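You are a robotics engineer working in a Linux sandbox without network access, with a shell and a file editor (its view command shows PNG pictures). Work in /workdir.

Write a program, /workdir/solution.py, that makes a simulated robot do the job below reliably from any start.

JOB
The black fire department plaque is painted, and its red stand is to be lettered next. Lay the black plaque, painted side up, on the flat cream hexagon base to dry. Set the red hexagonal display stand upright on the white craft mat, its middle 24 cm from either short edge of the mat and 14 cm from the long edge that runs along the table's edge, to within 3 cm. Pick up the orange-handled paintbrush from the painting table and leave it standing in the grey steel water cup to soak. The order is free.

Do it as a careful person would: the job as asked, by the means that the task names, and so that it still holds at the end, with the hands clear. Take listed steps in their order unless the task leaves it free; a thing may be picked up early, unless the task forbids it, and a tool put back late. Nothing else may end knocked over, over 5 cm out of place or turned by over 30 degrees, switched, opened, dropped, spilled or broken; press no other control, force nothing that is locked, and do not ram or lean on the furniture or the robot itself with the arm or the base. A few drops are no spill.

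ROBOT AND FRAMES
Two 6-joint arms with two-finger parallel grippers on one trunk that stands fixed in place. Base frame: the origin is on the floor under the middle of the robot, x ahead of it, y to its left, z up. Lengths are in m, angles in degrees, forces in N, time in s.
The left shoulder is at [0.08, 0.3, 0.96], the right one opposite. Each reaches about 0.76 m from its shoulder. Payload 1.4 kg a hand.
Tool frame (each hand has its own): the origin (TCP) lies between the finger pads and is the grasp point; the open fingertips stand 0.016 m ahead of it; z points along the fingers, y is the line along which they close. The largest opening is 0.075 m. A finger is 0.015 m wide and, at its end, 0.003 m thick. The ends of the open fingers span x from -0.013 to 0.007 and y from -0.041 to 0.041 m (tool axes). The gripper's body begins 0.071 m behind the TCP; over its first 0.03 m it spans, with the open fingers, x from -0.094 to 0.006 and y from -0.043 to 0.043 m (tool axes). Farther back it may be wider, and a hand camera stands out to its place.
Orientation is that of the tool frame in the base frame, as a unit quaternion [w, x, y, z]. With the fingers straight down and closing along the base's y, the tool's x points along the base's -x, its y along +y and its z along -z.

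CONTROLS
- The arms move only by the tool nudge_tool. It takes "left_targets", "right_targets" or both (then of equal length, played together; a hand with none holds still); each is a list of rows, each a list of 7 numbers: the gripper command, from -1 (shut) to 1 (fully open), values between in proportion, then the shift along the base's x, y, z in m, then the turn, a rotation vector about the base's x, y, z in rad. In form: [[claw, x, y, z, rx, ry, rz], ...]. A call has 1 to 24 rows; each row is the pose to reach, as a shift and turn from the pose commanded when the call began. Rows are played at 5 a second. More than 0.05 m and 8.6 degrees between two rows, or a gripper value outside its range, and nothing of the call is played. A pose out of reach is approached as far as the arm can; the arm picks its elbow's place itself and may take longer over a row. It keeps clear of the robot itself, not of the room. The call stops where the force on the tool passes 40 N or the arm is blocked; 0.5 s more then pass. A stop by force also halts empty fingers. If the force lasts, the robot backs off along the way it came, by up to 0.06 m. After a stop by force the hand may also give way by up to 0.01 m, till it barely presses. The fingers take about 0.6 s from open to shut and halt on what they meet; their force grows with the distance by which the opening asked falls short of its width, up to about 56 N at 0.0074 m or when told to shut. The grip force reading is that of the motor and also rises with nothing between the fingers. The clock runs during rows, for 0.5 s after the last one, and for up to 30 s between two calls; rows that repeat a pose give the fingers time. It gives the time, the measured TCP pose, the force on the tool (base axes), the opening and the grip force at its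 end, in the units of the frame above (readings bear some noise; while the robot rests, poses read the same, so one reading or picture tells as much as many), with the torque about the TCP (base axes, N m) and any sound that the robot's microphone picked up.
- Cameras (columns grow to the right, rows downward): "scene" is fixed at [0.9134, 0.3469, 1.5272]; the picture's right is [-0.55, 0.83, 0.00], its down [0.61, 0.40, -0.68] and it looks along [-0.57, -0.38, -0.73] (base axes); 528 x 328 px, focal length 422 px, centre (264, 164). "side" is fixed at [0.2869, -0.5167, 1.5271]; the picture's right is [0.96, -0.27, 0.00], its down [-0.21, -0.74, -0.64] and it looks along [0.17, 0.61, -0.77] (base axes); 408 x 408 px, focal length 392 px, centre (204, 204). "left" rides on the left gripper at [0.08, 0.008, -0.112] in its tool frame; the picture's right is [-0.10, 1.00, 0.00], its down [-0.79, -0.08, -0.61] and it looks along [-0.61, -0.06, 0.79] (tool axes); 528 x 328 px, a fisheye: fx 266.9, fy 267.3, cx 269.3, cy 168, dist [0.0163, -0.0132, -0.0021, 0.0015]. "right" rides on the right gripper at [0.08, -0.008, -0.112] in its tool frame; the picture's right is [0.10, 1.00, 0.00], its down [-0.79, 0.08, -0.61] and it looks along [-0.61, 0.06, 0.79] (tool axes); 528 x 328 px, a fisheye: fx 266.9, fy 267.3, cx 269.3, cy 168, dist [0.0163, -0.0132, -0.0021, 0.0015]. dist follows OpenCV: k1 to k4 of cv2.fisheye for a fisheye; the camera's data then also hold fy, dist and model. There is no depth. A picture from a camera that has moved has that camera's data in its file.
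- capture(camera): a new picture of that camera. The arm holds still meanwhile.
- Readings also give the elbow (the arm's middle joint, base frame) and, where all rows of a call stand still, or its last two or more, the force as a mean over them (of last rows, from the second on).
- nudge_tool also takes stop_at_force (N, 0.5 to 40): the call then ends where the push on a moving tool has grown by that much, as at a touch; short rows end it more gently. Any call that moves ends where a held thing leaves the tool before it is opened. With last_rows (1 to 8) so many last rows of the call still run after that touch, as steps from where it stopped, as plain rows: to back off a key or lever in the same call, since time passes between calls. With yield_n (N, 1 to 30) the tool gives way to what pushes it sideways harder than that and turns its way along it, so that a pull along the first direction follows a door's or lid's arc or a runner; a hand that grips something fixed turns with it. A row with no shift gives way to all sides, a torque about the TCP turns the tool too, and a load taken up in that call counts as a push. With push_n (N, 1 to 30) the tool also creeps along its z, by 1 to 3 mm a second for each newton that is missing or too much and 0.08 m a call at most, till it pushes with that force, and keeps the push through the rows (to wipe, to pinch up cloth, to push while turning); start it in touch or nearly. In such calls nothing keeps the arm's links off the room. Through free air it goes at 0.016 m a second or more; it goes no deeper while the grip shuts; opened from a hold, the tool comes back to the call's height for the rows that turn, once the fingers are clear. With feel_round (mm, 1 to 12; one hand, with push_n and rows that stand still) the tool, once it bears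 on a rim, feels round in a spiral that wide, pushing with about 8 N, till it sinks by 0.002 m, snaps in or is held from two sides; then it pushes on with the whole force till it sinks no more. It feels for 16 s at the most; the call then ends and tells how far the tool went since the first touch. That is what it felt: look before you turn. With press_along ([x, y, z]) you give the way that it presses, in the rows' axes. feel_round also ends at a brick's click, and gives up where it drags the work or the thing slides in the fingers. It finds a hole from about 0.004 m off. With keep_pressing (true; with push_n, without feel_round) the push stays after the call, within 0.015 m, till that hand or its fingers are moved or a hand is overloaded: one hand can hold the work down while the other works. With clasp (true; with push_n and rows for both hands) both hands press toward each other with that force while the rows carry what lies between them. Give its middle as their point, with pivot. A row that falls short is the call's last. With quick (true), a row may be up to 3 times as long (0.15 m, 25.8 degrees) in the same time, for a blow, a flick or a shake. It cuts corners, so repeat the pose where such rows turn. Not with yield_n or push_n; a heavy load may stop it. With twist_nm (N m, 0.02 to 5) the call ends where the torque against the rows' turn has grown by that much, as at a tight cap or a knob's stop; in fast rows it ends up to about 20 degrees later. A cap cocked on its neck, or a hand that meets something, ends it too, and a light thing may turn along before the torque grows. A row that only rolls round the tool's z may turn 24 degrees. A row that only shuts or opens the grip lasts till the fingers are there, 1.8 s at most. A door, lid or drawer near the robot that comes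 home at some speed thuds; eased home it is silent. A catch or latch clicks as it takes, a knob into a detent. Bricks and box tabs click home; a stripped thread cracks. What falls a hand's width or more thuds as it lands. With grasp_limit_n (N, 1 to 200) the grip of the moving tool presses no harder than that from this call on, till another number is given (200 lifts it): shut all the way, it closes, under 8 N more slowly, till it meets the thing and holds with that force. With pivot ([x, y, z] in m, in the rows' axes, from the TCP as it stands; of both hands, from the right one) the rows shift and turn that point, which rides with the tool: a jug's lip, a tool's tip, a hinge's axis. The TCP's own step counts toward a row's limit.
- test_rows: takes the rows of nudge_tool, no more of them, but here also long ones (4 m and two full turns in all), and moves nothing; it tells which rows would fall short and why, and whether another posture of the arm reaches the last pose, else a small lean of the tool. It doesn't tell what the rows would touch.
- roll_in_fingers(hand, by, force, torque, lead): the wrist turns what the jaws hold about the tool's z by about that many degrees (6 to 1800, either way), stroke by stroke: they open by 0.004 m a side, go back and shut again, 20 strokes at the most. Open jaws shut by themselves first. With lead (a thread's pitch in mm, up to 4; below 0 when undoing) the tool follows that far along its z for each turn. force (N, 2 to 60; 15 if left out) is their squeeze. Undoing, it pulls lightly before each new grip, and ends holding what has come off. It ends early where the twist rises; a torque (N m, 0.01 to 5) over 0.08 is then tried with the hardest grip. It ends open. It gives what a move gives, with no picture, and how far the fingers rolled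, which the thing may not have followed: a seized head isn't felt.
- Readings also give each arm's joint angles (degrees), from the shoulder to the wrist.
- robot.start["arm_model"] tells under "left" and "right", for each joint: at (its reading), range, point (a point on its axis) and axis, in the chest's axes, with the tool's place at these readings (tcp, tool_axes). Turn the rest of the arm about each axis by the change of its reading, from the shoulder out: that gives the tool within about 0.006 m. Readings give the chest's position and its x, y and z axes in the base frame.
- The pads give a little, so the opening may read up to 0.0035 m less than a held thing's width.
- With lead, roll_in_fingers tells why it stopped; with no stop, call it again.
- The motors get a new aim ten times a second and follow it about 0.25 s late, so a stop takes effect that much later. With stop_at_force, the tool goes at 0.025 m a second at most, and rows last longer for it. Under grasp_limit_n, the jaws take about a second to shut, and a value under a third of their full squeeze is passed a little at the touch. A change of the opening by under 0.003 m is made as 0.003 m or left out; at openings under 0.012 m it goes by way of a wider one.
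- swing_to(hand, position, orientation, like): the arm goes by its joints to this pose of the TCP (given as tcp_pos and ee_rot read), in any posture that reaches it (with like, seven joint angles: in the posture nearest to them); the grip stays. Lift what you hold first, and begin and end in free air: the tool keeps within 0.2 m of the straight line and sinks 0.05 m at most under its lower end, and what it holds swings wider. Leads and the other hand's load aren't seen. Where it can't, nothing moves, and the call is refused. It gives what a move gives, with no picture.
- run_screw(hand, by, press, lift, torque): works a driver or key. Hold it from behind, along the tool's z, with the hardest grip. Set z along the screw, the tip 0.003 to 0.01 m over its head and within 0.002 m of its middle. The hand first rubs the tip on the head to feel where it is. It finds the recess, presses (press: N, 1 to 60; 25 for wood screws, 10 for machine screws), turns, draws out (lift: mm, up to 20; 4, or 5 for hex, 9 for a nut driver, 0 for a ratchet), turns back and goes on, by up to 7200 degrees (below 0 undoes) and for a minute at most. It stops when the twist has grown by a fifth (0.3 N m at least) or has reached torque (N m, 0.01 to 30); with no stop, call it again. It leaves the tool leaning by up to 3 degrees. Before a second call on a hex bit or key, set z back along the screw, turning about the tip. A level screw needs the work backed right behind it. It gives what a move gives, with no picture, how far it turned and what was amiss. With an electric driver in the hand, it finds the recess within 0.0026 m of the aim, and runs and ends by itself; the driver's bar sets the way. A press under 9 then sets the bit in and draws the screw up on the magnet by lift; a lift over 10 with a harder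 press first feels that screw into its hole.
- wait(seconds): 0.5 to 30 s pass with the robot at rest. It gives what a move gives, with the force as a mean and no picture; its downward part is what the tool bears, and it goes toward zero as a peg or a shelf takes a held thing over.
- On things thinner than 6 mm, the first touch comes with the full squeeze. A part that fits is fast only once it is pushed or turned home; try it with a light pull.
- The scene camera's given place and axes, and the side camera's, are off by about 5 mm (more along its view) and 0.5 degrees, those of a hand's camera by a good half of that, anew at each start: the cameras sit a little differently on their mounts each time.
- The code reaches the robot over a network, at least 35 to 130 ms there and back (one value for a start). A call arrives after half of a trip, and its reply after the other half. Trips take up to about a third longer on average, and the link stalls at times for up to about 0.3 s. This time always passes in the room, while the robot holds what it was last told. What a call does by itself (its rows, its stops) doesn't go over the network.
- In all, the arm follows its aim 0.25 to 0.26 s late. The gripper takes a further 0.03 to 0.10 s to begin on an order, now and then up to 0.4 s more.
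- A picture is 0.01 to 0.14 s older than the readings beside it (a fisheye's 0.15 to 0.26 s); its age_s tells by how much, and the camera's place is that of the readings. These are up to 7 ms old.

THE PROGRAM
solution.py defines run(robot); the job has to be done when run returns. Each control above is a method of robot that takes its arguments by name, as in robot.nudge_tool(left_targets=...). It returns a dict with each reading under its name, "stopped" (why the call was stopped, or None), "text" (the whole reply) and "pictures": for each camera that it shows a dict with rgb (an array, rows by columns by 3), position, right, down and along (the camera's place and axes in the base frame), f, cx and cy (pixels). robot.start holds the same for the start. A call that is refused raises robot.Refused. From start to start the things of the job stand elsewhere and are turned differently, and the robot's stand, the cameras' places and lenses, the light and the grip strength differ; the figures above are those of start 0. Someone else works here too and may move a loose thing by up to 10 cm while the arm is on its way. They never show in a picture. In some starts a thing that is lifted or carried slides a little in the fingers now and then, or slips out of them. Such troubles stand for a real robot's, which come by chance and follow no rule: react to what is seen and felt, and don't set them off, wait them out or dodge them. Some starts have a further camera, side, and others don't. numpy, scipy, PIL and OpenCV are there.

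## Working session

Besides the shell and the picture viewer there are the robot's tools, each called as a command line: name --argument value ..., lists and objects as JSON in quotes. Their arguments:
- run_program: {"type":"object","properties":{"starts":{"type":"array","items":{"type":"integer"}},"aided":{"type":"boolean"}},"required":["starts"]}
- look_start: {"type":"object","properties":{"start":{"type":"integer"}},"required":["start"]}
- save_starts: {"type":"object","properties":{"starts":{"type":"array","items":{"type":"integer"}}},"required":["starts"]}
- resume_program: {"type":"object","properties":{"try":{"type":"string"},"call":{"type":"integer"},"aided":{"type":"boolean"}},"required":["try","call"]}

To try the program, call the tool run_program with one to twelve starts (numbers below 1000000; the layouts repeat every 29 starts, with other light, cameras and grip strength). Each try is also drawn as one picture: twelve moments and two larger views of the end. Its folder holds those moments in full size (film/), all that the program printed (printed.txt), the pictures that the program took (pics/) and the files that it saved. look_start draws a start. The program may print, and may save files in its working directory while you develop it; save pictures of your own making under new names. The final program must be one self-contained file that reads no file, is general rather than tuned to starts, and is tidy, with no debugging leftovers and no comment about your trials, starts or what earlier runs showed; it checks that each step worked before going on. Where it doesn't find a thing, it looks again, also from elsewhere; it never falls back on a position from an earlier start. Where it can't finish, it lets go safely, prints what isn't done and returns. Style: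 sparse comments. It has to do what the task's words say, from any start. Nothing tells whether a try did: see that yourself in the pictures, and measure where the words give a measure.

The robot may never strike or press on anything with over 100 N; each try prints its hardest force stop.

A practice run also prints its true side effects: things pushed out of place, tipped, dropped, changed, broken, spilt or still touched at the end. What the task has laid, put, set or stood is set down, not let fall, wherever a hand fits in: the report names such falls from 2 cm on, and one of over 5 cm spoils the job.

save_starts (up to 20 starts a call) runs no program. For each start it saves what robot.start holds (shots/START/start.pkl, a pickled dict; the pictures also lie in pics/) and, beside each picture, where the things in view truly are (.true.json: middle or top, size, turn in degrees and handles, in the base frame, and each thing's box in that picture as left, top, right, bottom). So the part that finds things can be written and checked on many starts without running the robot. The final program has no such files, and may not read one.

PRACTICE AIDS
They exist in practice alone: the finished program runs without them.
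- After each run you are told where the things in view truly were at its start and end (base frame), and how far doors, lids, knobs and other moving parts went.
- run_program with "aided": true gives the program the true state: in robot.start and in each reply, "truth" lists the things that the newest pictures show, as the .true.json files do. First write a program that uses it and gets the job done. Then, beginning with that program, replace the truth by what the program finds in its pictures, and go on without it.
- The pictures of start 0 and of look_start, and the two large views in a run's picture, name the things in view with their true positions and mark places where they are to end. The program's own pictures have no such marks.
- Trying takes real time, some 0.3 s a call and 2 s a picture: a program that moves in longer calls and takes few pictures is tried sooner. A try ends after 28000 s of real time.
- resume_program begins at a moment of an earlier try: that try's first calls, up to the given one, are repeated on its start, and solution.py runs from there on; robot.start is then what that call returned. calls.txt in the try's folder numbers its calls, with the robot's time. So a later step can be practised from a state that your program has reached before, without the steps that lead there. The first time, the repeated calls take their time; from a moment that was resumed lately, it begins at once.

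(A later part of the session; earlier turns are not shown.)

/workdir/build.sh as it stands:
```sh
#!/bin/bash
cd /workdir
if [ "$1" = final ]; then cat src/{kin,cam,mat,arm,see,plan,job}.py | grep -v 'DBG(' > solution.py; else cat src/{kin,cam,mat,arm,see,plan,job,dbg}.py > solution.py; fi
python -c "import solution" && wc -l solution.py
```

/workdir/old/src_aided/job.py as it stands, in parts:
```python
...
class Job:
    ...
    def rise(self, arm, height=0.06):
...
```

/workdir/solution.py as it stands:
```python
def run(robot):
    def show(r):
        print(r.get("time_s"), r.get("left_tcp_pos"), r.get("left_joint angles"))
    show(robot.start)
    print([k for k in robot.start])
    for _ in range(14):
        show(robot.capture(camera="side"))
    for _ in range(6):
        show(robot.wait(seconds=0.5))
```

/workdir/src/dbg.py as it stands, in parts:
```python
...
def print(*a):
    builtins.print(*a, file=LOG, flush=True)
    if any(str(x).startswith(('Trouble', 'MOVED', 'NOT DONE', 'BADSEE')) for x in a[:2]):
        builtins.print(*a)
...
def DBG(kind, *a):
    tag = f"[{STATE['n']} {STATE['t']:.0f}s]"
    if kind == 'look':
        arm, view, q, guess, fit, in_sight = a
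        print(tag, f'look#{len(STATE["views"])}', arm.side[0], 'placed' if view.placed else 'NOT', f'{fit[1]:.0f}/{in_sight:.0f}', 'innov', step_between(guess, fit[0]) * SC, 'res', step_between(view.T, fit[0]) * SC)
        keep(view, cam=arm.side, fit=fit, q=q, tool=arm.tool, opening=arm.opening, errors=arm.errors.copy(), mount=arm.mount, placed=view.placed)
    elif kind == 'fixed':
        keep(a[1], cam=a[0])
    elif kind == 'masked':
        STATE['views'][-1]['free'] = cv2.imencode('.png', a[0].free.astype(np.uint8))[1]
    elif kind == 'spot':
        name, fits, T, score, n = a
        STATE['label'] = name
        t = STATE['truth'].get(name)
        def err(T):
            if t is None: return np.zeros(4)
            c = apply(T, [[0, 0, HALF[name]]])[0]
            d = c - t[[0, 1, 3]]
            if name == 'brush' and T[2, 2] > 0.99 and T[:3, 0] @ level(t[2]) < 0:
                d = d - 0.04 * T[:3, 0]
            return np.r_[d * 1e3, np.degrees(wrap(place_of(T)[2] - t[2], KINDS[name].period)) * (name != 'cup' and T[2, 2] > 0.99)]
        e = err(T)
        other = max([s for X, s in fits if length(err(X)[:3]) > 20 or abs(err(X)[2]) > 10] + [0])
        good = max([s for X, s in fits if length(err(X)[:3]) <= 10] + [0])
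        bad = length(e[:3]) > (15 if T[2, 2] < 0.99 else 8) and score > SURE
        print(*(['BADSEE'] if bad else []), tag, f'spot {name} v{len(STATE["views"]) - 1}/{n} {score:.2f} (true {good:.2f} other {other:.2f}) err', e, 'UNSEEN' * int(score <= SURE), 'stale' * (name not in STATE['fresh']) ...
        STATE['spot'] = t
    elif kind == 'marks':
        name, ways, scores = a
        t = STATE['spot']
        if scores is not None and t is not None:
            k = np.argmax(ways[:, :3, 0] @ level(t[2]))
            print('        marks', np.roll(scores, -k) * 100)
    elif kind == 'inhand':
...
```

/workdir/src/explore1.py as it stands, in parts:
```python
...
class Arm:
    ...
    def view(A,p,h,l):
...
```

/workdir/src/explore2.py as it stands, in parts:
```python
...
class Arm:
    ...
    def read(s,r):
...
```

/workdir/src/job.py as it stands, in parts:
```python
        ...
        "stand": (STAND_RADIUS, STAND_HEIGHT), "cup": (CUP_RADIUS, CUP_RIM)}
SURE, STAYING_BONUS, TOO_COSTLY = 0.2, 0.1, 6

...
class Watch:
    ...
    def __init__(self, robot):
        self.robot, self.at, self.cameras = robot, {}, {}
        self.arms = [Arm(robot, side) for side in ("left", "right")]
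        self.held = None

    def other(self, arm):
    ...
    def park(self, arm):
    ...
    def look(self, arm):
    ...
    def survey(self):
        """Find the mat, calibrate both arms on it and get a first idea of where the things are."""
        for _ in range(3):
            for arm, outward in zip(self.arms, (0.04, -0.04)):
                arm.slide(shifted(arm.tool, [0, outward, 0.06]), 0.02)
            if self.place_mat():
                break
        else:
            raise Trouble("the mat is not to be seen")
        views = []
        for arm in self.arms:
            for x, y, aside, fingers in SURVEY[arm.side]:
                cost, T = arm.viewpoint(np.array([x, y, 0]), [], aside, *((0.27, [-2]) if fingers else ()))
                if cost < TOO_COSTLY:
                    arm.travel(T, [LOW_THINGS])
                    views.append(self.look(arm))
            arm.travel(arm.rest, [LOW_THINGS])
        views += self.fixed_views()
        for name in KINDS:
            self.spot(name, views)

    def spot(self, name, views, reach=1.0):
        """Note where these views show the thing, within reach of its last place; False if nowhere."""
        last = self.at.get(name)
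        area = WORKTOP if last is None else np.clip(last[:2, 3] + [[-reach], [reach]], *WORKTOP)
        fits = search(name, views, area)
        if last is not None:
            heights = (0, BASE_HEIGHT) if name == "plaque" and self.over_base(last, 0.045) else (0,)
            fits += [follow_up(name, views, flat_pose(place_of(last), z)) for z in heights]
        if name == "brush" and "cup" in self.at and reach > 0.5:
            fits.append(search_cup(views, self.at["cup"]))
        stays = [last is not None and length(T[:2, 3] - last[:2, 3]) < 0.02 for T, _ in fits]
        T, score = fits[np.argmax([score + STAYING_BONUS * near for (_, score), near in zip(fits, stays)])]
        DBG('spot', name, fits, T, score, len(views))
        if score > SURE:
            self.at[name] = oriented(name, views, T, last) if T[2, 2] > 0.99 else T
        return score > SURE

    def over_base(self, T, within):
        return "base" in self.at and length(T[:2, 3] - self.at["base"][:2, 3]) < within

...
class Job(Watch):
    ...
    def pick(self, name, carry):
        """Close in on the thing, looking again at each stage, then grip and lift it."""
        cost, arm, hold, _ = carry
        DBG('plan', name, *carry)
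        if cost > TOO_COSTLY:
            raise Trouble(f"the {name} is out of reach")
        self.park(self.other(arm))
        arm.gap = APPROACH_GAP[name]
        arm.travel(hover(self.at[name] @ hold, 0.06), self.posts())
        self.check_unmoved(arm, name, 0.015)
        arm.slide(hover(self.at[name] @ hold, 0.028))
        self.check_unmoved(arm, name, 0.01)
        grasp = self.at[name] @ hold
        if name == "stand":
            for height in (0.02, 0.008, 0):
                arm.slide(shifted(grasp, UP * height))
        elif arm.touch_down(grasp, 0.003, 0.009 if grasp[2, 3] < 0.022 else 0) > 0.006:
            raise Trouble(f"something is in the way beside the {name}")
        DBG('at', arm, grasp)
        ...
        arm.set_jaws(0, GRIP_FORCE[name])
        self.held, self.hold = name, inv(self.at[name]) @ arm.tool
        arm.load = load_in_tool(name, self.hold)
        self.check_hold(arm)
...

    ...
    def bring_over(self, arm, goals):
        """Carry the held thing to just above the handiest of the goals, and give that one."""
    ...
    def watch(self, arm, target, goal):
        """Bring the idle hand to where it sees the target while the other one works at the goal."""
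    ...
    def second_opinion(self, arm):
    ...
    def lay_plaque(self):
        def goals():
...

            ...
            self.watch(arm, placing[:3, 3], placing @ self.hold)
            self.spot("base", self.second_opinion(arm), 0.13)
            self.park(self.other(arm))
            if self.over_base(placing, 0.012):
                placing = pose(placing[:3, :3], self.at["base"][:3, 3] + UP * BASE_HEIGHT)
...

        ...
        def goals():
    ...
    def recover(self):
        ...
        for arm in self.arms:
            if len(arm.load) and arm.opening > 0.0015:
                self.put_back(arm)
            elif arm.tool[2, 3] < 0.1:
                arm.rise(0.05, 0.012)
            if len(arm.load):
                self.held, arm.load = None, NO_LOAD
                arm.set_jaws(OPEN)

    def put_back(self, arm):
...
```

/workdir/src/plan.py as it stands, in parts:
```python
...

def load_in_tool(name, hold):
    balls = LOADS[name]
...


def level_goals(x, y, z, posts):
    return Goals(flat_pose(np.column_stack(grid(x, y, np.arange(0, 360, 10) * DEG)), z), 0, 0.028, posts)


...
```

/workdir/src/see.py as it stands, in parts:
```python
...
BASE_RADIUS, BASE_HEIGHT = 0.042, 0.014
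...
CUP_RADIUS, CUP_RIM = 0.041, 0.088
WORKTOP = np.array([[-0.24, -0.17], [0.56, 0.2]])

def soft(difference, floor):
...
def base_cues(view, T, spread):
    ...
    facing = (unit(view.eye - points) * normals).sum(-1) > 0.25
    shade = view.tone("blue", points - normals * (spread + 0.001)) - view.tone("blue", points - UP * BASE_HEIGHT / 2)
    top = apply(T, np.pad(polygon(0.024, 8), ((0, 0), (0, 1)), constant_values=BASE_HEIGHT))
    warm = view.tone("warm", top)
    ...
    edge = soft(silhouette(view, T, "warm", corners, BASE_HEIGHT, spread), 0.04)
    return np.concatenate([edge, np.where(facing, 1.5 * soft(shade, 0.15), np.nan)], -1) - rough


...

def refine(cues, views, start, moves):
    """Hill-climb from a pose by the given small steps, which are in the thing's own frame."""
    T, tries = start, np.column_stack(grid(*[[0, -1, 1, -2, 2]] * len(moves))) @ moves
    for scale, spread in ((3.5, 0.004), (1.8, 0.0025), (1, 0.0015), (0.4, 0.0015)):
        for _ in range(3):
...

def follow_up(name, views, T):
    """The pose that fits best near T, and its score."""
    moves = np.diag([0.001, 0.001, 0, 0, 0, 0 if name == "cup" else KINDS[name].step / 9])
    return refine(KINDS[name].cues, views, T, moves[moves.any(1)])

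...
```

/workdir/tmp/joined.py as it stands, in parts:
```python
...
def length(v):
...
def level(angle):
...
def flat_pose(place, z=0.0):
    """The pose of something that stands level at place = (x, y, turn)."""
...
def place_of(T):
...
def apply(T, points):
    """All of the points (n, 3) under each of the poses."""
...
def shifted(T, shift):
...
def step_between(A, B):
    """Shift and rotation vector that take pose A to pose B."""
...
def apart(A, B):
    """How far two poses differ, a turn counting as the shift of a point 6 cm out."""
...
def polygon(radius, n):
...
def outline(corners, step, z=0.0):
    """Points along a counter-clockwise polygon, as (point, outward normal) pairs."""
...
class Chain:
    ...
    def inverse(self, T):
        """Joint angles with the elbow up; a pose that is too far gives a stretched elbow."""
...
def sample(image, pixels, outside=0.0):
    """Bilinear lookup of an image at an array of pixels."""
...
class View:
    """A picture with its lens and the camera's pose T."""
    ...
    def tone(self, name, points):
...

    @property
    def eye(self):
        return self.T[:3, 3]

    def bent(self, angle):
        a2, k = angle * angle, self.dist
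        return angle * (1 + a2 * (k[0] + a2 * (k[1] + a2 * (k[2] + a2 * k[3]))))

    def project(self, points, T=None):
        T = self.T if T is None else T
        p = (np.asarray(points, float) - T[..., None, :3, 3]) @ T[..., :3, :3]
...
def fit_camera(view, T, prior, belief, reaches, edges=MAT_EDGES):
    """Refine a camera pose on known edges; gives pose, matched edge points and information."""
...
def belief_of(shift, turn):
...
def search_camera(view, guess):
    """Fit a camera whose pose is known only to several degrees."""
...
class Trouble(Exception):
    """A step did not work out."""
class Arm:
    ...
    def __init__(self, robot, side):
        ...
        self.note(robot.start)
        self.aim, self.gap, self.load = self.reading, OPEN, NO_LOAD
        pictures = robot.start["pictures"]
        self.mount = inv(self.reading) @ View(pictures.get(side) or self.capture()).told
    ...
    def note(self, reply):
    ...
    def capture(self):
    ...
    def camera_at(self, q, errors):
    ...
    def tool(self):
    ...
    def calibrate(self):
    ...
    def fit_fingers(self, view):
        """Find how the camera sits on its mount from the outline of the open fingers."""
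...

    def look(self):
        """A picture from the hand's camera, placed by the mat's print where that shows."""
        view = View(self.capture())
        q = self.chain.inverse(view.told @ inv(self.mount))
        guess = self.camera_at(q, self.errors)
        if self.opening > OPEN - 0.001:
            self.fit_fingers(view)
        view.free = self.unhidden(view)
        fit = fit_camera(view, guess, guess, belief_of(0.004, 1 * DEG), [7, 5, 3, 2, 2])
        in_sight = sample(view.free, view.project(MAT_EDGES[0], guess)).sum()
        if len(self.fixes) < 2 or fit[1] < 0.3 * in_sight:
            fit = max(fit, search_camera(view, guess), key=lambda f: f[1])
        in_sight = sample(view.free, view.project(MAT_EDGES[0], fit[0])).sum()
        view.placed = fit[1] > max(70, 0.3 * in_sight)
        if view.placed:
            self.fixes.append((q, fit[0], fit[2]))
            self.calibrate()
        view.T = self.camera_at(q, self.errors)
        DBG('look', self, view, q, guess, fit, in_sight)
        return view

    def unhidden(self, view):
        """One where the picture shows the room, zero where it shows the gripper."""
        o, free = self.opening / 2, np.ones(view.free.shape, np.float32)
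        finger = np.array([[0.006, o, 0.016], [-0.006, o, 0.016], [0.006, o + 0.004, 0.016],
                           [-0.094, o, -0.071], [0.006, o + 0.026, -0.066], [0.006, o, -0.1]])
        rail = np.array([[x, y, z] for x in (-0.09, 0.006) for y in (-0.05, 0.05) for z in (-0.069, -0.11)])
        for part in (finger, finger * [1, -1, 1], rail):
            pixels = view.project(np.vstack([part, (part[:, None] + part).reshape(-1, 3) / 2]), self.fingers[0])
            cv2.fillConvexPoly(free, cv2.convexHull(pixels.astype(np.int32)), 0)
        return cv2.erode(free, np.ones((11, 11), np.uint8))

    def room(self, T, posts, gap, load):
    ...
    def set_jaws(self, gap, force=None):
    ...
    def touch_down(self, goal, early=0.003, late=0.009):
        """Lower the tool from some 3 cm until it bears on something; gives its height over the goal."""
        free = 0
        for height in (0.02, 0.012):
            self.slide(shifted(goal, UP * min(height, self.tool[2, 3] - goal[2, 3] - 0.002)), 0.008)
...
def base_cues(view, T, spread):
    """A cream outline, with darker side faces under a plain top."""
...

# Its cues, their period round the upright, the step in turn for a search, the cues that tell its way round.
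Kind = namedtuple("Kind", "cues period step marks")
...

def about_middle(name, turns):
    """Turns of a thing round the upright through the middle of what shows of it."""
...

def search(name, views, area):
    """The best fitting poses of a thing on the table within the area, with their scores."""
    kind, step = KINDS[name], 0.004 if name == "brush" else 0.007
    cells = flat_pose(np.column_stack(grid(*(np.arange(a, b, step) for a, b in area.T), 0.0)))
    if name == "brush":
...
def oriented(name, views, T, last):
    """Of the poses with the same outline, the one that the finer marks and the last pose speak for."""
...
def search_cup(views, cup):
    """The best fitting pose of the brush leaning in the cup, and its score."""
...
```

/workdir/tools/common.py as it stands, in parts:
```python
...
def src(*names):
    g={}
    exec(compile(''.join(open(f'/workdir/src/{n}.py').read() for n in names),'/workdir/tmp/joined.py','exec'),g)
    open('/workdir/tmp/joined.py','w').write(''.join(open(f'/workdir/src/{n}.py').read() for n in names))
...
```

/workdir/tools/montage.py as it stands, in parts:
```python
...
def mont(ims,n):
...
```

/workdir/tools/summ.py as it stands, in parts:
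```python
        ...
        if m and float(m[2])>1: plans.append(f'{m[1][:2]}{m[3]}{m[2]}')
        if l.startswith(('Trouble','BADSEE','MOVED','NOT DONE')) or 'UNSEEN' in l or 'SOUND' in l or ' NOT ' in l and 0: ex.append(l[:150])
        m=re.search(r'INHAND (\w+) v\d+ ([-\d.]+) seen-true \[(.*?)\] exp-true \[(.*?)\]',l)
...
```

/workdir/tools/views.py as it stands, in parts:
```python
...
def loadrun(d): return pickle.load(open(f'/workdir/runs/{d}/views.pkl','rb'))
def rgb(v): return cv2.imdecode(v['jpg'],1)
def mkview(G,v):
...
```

View /workdir/tmp/m.png

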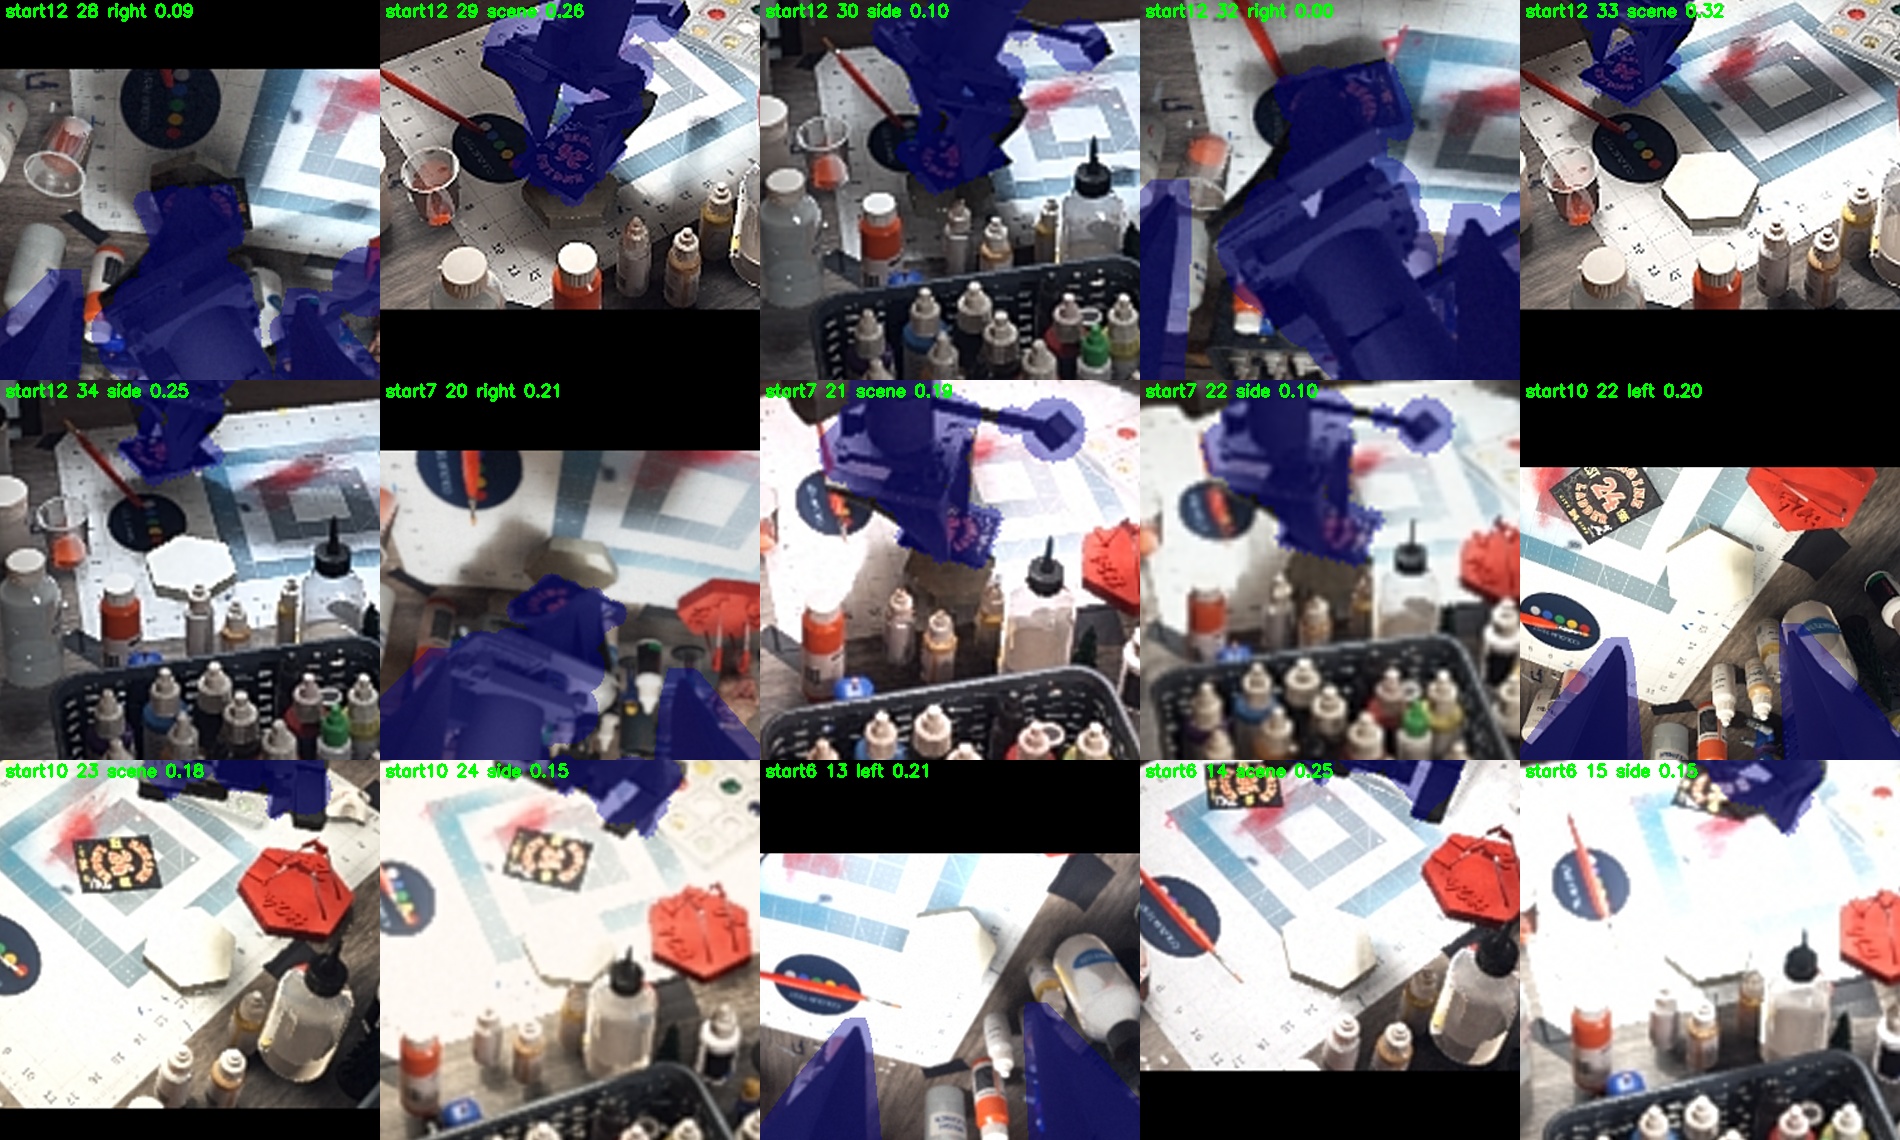

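```bash
cd /workdir; cat > tmp/t3.py <<'E'
import sys; sys.path[:0]=['/workdir/tools']
from views import *
G=src('kin','cam','mat','arm','see'); globals().update({k:v for k,v in G.items() if not k.startswith('__')})
np.set_printoptions(precision=2,suppress=True,linewidth=200)
D=loadrun('010_start12'); V=[mkview(G,D['views'][i]) for i in (28,29,30)]
fits=search('base',V,np.array([[0,-.1],[.26,.2]])); T=max(fits,key=lambda f:f[1])[0]; print([(place_of(f[0]),round(f[1],2)) for f in fits])
ims=[]
for v in V:
    print(base_cues(v,T[None],.0015)[0])
    im=v.rgb[...,::-1].copy(); im[v.free==0]=im[v.free==0]*0.6+[60,0,0]; im=im.astype(np.uint8)
    for p in v.project(apply(T,outline(polygon(.042,6),.005,.014)[:,0])): cv2.circle(im,tuple(np.round(p).astype(int)),1,(0,255,0),-1)
    ims.append(im)
cv2.imwrite('tmp/m.png',mont(ims,3))
E
python tmp/t3.py
```

```text
[(array([ 0.14, -0.06,  0.86]), np.float64(0.28)), (array([ 0.15, -0.08,  0.8 ]), np.float64(0.2)), (array([ 0.16, -0.1 ,  0.77]), np.float64(0.17)), (array([ 0.12, -0.06,  0.19]), np.float64(0.13)), (array([ 0.02, -0.08,  0.36]), np.float64(0.16))]
[ 0.8   0.73  0.33  0.26  0.54  0.02 -0.11  0.28  0.31   nan   nan   nan   nan   nan   nan   nan   nan   nan   nan   nan   nan   nan   nan   nan   nan   nan   nan   nan   nan  0.89   nan   nan   nan
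   nan   nan   nan   nan   nan   nan   nan   nan   nan]
[ 0.59  0.2   0.25  0.28  0.72 -0.2    nan   nan   nan   nan   nan   nan   nan   nan   nan   nan -0.18 -0.05  0.05 -0.   -0.08  0.04  0.03 -0.02 -0.31  0.86  0.84  0.82  0.81  0.82  0.84  1.15   nan
   nan   nan   nan   nan   nan   nan   nan  1.29  1.3 ]
[ 0.57  0.3    nan   nan   nan   nan   nan   nan   nan   nan   nan   nan   nan   nan   nan   nan   nan   nan   nan   nan -0.09  0.02  0.03  0.04 -0.39  0.71  0.68  0.66  0.66  0.76  1.33   nan   nan
   nan   nan   nan   nan   nan   nan   nan  1.27  1.27]
```

View /workdir/tmp/m.png

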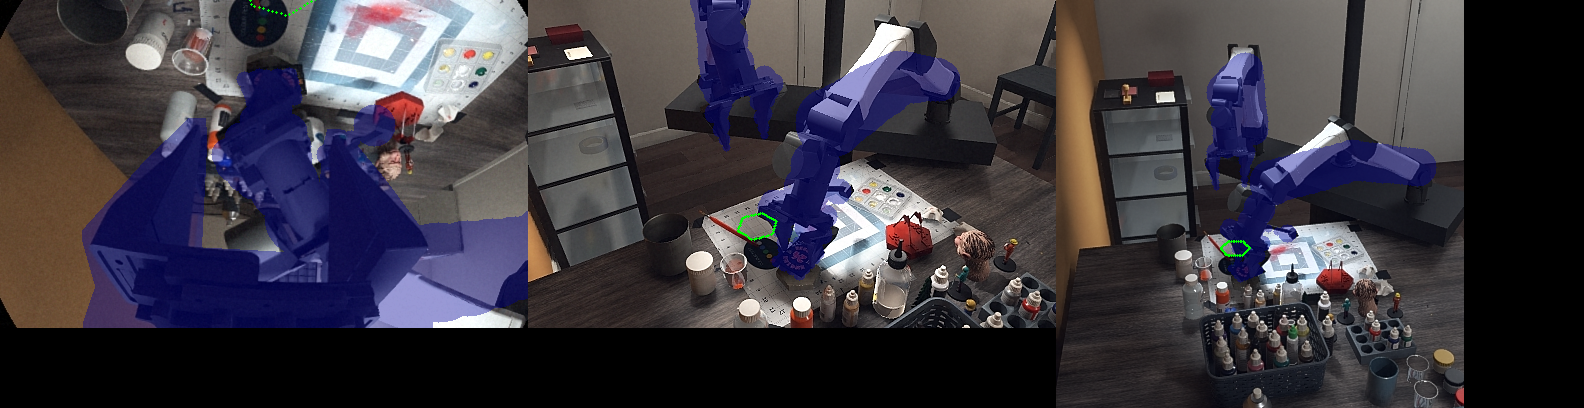

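```bash
cd /workdir; python - <<'E'
def sub(path, *pairs):
    s=open(path).read()
    for a,b in pairs:
        assert s.count(a)==1,(path,a,s.count(a))
        s=s.replace(a,b)
    open(path,'w').write(s)
sub('src/see.py',
('''    shade = view.tone("blue", points - normals * (spread + 0.001)) - view.tone("blue", points - UP * BASE_HEIGHT / 2)
''','''    brim, face = points - normals * (spread + 0.001), points - UP * BASE_HEIGHT / 2
    shade = np.minimum(soft(view.tone("blue", brim) - view.tone("blue", face), 0.15),
                       soft(view.tone("warm", face) - view.tone("warm", brim) + 0.1, 0.03))
'''),
('1.5 * soft(shade, 0.15)','1.5 * shade'),
('''def refine(cues, views, start, moves):''','''def refine(cues, views, start, moves, stages=STAGES):'''),
('for scale, spread in ((3.5, 0.004), (1.8, 0.0025), (1, 0.0015), (0.4, 0.0015)):','for scale, spread in stages:'),
('WORKTOP = np','STAGES = [(3.5, 0.004), (1.8, 0.0025), (1, 0.0015), (0.4, 0.0015)]\nWORKTOP = np'),
('def follow_up(name, views, T):','def follow_up(name, views, T, stages=STAGES):'),
('views, T, moves[moves.any(1)])','views, T, moves[moves.any(1)], stages)'))
E
cat > tools/replay.py <<'E'
import sys,re,glob; sys.path[:0]=['/workdir/tools']
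from views import *
G=src('kin','cam','mat','arm','see'); globals().update({k:v for k,v in G.items() if not k.startswith('__')})
np.set_printoptions(precision=2,suppress=True,linewidth=200)
Z={'plaque':.002,'base':.007,'stand':.037,'brush':.004,'cup':.043}
names=sys.argv[1].split(','); R={}; rng=np.random.default_rng(0)
for pat in sys.argv[2:]:
  for d in sorted(glob.glob(f'/workdir/runs/{pat}*/views.pkl')):
    d=d.split('/')[-2]; D=loadrun(d)
    for l in open(f'/workdir/runs/{d}/log.txt'):
        m=re.search(r'spot (\w+) v(\d+)/(\d+)',l)
        if not m or m[1] not in names: continue
        name,i,n=m[1],int(m[2]),int(m[3]); vs=D['views'][i-n+1:i+1]
        if os.environ.get('NOSIDE'): vs=[v for v in vs if v['cam']!='side']
        t=vs[-1]['truth'][name]
        if t[4]>3: continue
        V=[mkview(G,v) for v in vs]; T=flat_pose(t[:3],round((t[3]-Z[name])/.014)*.014)
        busy=any(v['cam'] in('left','right') for v in vs) and name in('base','cup') and vs[-1]['truth']['plaque' if name=='base' else 'brush'][3]>.02
        Tf,s=follow_up(name,V,shifted(T,[.002,-.002,0]),STAGES[2:])
        fits=search(name,V,WORKTOP if n>1 and not busy else np.clip([t[:2]-.13,t[:2]+.13],*WORKTOP))
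        off=lambda X: abs(np.cross(X[:3,3]-T[:3,3],T[:3,0])[2])+.02*abs(np.cross(X[:3,0],T[:3,0])[2]) if name=='brush' else length(X[:2,3]-t[:2])
        found=max([f[1] for f in fits if off(f[0])<.008]+[0]); false=max([f[1] for f in fits if off(f[0])>.02]+[0])
        ghost=max(follow_up(name,V,shifted(T,level(a)*rng.uniform(.03,.1)),STAGES[2:])[1] for a in rng.uniform(0,6.3,3))
        R.setdefault((name,'survey' if n>4 else 'close' if n==1 else 'watch' if busy else 'find'),[]).append((s,found,false,ghost,length(Tf[:2,3]-t[:2])*1e3,found-false))
        if found-false<0.03: print(d,name,i,n,'tight %.2f found %.2f false %.2f'%(s,found,false),[np.round(f[0][:2,3]*1e3) for f in fits if f[1]==false][:1])
for k in sorted(R):
    a=np.array(R[k]); P=np.percentile
    print(k,len(a),'tight',P(a[:,0],[0,10,50]),'found',P(a[:,1],[0,10,50]),'false',P(a[:,2],[50,90,100]),'ghost',P(a[:,3],[50,90,100]),'err',P(a[:,4],[50,100]))
E
(python tools/replay.py base,cup,stand 009 010 > tmp/a.txt &  python tools/replay.py plaque,brush 009 010 > tmp/b.txt; wait); cat tmp/a.txt tmp/b.txt
```

```text
010_start12 base 30 3 tight 0.15 found 0.14 false 0.27 [array([141., -60.])]
010_start12 cup 71 3 tight 0.25 found 0.25 false 0.24 [array([ 317., -122.])]
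('base', 'find') 15 tight [0.2  0.22 0.25] found [0.21 0.23 0.26] false [0.1  0.15 0.23] ghost [-0.04  0.    0.06] err [1.02 3.16]
('base', 'survey') 8 tight [0.3  0.3  0.31] found [0.3  0.3  0.31] false [0.1  0.13 0.14] ghost [-0.08  0.    0.03] err [1.45 2.24]
('base', 'watch') 10 tight [0.15 0.17 0.29] found [0.13 0.14 0.28] false [0.12 0.16 0.27] ghost [-0.05  0.04  0.05] err [1.82 3.68]
('cup', 'find') 8 tight [0.37 0.41 0.44] found [0.37 0.41 0.44] false [0.26 0.29 0.3 ] ghost [0.12 0.21 0.21] err [4.28 5.35]
('cup', 'survey') 8 tight [0.4  0.4  0.47] found [0.4  0.4  0.47] false [0.2  0.22 0.26] ghost [0.1  0.18 0.19] err [2.98 3.57]
('cup', 'watch') 16 tight [0.25 0.29 0.45] found [0.25 0.29 0.46] false [0.24 0.32 0.35] ghost [0.14 0.23 0.28] err [2.84 5.76]
('stand', 'close') 24 tight [0.31 0.33 0.36] found [0.31 0.33 0.36] false [0.12 0.14 0.15] ghost [0.05 0.1  0.11] err [1.78 3.8 ]
('stand', 'find') 24 tight [0.33 0.34 0.38] found [0.33 0.34 0.38] false [0.   0.12 0.12] ghost [0.04 0.07 0.13] err [1.15 3.84]
('stand', 'survey') 8 tight [0.39 0.39 0.42] found [0.39 0.39 0.42] false [0.08 0.1  0.11] ghost [0.03 0.1  0.1 ] err [0.41 1.52]
010_start10 plaque 53 1 tight 0.39 found 0.00 false 0.25 [array([74., 49.])]
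010_start10 plaque 60 3 tight 0.49 found 0.00 false 0.22 [array([158.,  -6.])]
010_start12 plaque 46 1 tight 0.32 found 0.32 false 0.31 [array([157., -54.])]
010_start13 plaque 18 1 tight 0.46 found 0.24 false 0.22 [array([ 19., -43.])]
010_start13 plaque 25 3 tight 0.41 found 0.00 false 0.15 [array([160.,  -0.])]
010_start13 plaque 56 3 tight 0.39 found 0.00 false 0.15 [array([160.,   1.])]
010_start9 plaque 56 3 tight 0.46 found 0.00 false 0.12 [array([162.,   2.])]
('brush', 'close') 30 tight [0.4  0.41 0.45] found [0.4  0.42 0.45] false [0. 0. 0.] ghost [0.07 0.19 0.25] err [2.16 5.21]
('brush', 'find') 8 tight [0.4  0.4  0.47] found [0.4  0.4  0.47] false [0. 0. 0.] ghost [0.04 0.11 0.24] err [1.88 3.89]
('brush', 'survey') 8 tight [0.39 0.42 0.53] found [0.39 0.42 0.53] false [0. 0. 0.] ghost [0.05 0.23 0.36] err [1.85 3.29]
('plaque', 'close') 40 tight [0.32 0.38 0.48] found [0.   0.33 0.48] false [0.25 0.31 0.34] ghost [0.09 0.18 0.24] err [1.63 3.11]
('plaque', 'find') 30 tight [0.36 0.41 0.48] found [0.   0.   0.32] false [0.18 0.23 0.31] ghost [0.   0.07 0.14] err [1.28 2.27]
('plaque', 'survey') 8 tight [0.53 0.54 0.58] found [0.53 0.54 0.58] false [0.22 0.25 0.26] ghost [0.06 0.16 0.2 ] err [1.14 1.6 ]
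```

```bash
cd /workdir; cat > tools/sub.py <<'E'
def sub(path, *pairs):
    path='/workdir/src/'+path+'.py'
    s=open(path).read()
    for a,b in pairs:
        assert s.count(a)==1,(path,a,s.count(a))
        s=s.replace(a,b)
    open(path,'w').write(s)
def between(path,a,b,new):
    path='/workdir/src/'+path+'.py'
    s=open(path).read(); i=s.index(a); j=s.index(b,i) if b else len(s)
    open(path,'w').write(s[:i]+new+s[j:])
E
PYTHONPATH=tools python - <<'E'
from sub import *
between('see','# Its cues, their period','def about_middle','''# How a thing is recognised: its cues, the turn after which its outline repeats, the search's step in turn,
# cues for its way round, the score that counts as seen, and a bonus for being where it was.
Kind = namedtuple("Kind", "cues period step marks sure trust")
KINDS = {
    "plaque": Kind(plaque_cues, 180 * DEG, 15 * DEG, None, 0.3, 0.1),
    "base": Kind(base_cues, 60 * DEG, 15 * DEG, None, 0.18, 0.16),
    "stand": Kind(stand_cues, 60 * DEG, 15 * DEG, frame_cues, 0.22, 0.1),
    "cup": Kind(cup_cues, 360 * DEG, 360 * DEG, None, 0.25, 0.06),
    "brush": Kind(brush_cues, 180 * DEG, 5 * DEG, bristle_cues, 0.28, 0.1),
}


''')
sub('see',
('''def search(name, views, area):
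    """The best fitting poses of a thing on the table within the area, with their scores."""''',
'''def around(T, reach):
    return np.clip(T[:2, 3] + [[-reach], [reach]], *WORKTOP)


def search(name, views, area, z=0.0):
    """The best fitting poses of a thing that rests at height z within the area, with their scores."""'''),
('for a, b in area.T), 0.0)))','for a, b in area.T), 0.0)), z)'),
('np.arange(a, b, step) for a, b in area.T','np.arange(a, b + step, step) for a, b in area.T'))

between('arm','    def look(self):','    def unhidden','''    def look(self):
        """A picture from the hand's camera; taken again if the mat's print shows the arm still swaying."""
        for _ in range(3):
            view = View(self.capture())
            q, errors = self.chain.inverse(view.told @ inv(self.mount)), self.errors
            if self.opening > OPEN - 0.001:
                self.fit_fingers(view)
            view.free = self.unhidden(view)
            guess = self.camera_at(q, self.errors)  # DBG(
            fit = self.fit_mat(view, self.camera_at(q, errors))
            if fit:
                self.fixes.append((q, fit[0], fit[2]))
                self.calibrate()
            view.T = self.camera_at(q, self.errors)
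            DBG('look', self, view, q, guess, fit)
            if not fit or apart(view.T, fit[0]) < 0.005:
                break
            self.fixes, self.errors, view.T = self.fixes[:-1], errors, fit[0]
            self.note(self.robot.wait(seconds=1))
        return view

    def fit_mat(self, view, guess):
        """The camera's pose by the mat's print, or None if too little of it shows."""
        def in_sight(T):
            return sample(view.free, view.project(MAT_EDGES[0], T)).sum()

        fit = fit_camera(view, guess, guess, belief_of(0.004, 1 * DEG), [7, 5, 3, 2, 2])
        if len(self.fixes) < 2 or fit[1] < 0.3 * in_sight(guess):
            fit = max(fit, search_camera(view, guess), key=lambda f: f[1])
        return fit if fit[1] > max(70, 0.3 * in_sight(fit[0])) else None

''')
sub('arm',('        free = 0\n','        free = 0.006\n'),
('''        self.aim, self.gap, self.load = self.reading, OPEN, NO_LOAD
''','''        self.aim, self.gap = self.reading, OPEN
        self.held, self.hold = None, None
'''),
('''    @property
    def lag(self):''','''    @property
    def load(self):
        """Balls in the tool's frame that fill what the hand holds."""
        if self.held is None:
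            return NO_LOAD
        balls = LOADS[self.held]
        return np.column_stack([apply(inv(self.hold), balls[:, :3]), balls[:, 3]])

    @property
    def lag(self):'''))
between('plan','def load_in_tool','def level_goals','')
sub('dbg',('''        arm, view, q, guess, fit, in_sight = a
''','''        arm, view, q, guess, fit = a
        view.placed, in_sight = bool(fit), sample(view.free, view.project(MAT_EDGES[0])).sum()
        fit = fit or (guess, 0, None)
        if apart(view.T, fit[0]) > 0.005 and view.placed: print('SWAY', tag, step_between(view.T, fit[0]) * SC)
'''),("'BADSEE')","'BADSEE', 'SWAY')"),
("name, fits, T, score, n = a","name, fits, T, score, n, seen = a"),("and score > SURE","and seen"),("int(score <= SURE)","int(not seen)"))

between('job','    def spot(self','    def over_base','''    def spot(self, name, views, reach=None):
        """Note where these views show the thing, if need be within reach of its last place; False if nowhere."""
        kind, last = KINDS[name], self.at.get(name)
        fits = search(name, views, around(last, reach) if reach else WORKTOP)
        if last is not None and last[2, 2] > 0.99:
            fits.append(follow_up(name, views, last, STAGES[2:]))
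        if name == "plaque" and "base" in self.at and not reach:
            fits += search(name, views, around(self.at["base"], 0.03), BASE_HEIGHT)
        if name == "brush" and "cup" in self.at and not reach:
            fits.append(search_cup(views, self.at["cup"]))
        poses, scores = (np.array(a) for a in zip(*fits))
        bonus = 0 if last is None else kind.trust * np.exp(-(length(poses[:, :2, 3] - last[:2, 3]) / 0.01) ** 2)
        best = np.argmax(scores + bonus)
        seen = (scores + bonus / 2)[best] > kind.sure
        DBG('spot', name, fits, poses[best], scores[best], len(views), seen)
        if seen:
            self.at[name] = oriented(name, views, poses[best], last) if poses[best, 2, 2] > 0.99 else poses[best]
        return seen

''')
s=open('src/job.py').read()
s=s.replace('self.held','arm.held').replace('self.hold','arm.hold').replace('        arm.held = None\n','')
open('src/job.py','w').write(s)
sub('job',
('SURE, STAYING_BONUS, TOO_COSTLY = 0.2, 0.1, 6','SEEN_IN_HAND, TOO_COSTLY = 0.2, 6'),
('''        at = {name: T for name, T in self.at.items() if name not in but and name != arm.held}
''','''        but += tuple(arm.held for arm in self.arms)
        at = {name: T for name, T in self.at.items() if name not in but}
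'''),
('''        arm.load = load_in_tool(name, arm.hold)
''',''),
('''            arm.load = load_in_tool("brush", arm.hold)
''',''),
('''        arm.held, arm.load = None, NO_LOAD
        if T[2, 0]''','''        arm.held = None
        if T[2, 0]'''),
('''            if len(arm.load) and arm.opening > 0.0015:
                self.put_back(arm)
            elif arm.tool[2, 3] < 0.1:
                arm.rise(0.05, 0.012)
            if len(arm.load):
                arm.held, arm.load = None, NO_LOAD
                arm.set_jaws(OPEN)
''','''            if arm.held:
                arm.set_jaws(0)
                if arm.opening > 0.0015:
                    self.put_back(arm)
                arm.held = None
            if arm.tool[2, 3] < 0.1:
                arm.rise(0.05, 0.012)
'''),
('''            self.spot("base", self.second_opinion(arm), 0.13)
            self.park(self.other(arm))
''','''            seen = self.spot("base", self.second_opinion(arm), 0.13)
            self.park(self.other(arm))
            if not seen and looks:
                raise Trouble("the base is not where it was")
'''),
('''        for _ in range(3):
            placing = self.bring_over(arm, goals())
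            self.watch(arm, placing[:3, 3]''','''        for looks in range(3):
            placing = self.bring_over(arm, goals())
            self.watch(arm, placing[:3, 3]'''))
s=open('src/job.py').read().replace('score > SURE','score > SEEN_IN_HAND'); open('src/job.py','w').write(s)
E
sed -i "s/'MOVED','NOT DONE'))/'MOVED','NOT DONE','SWAY'))/" tools/summ.py; ./build.sh
```

```text
1625 solution.py
```

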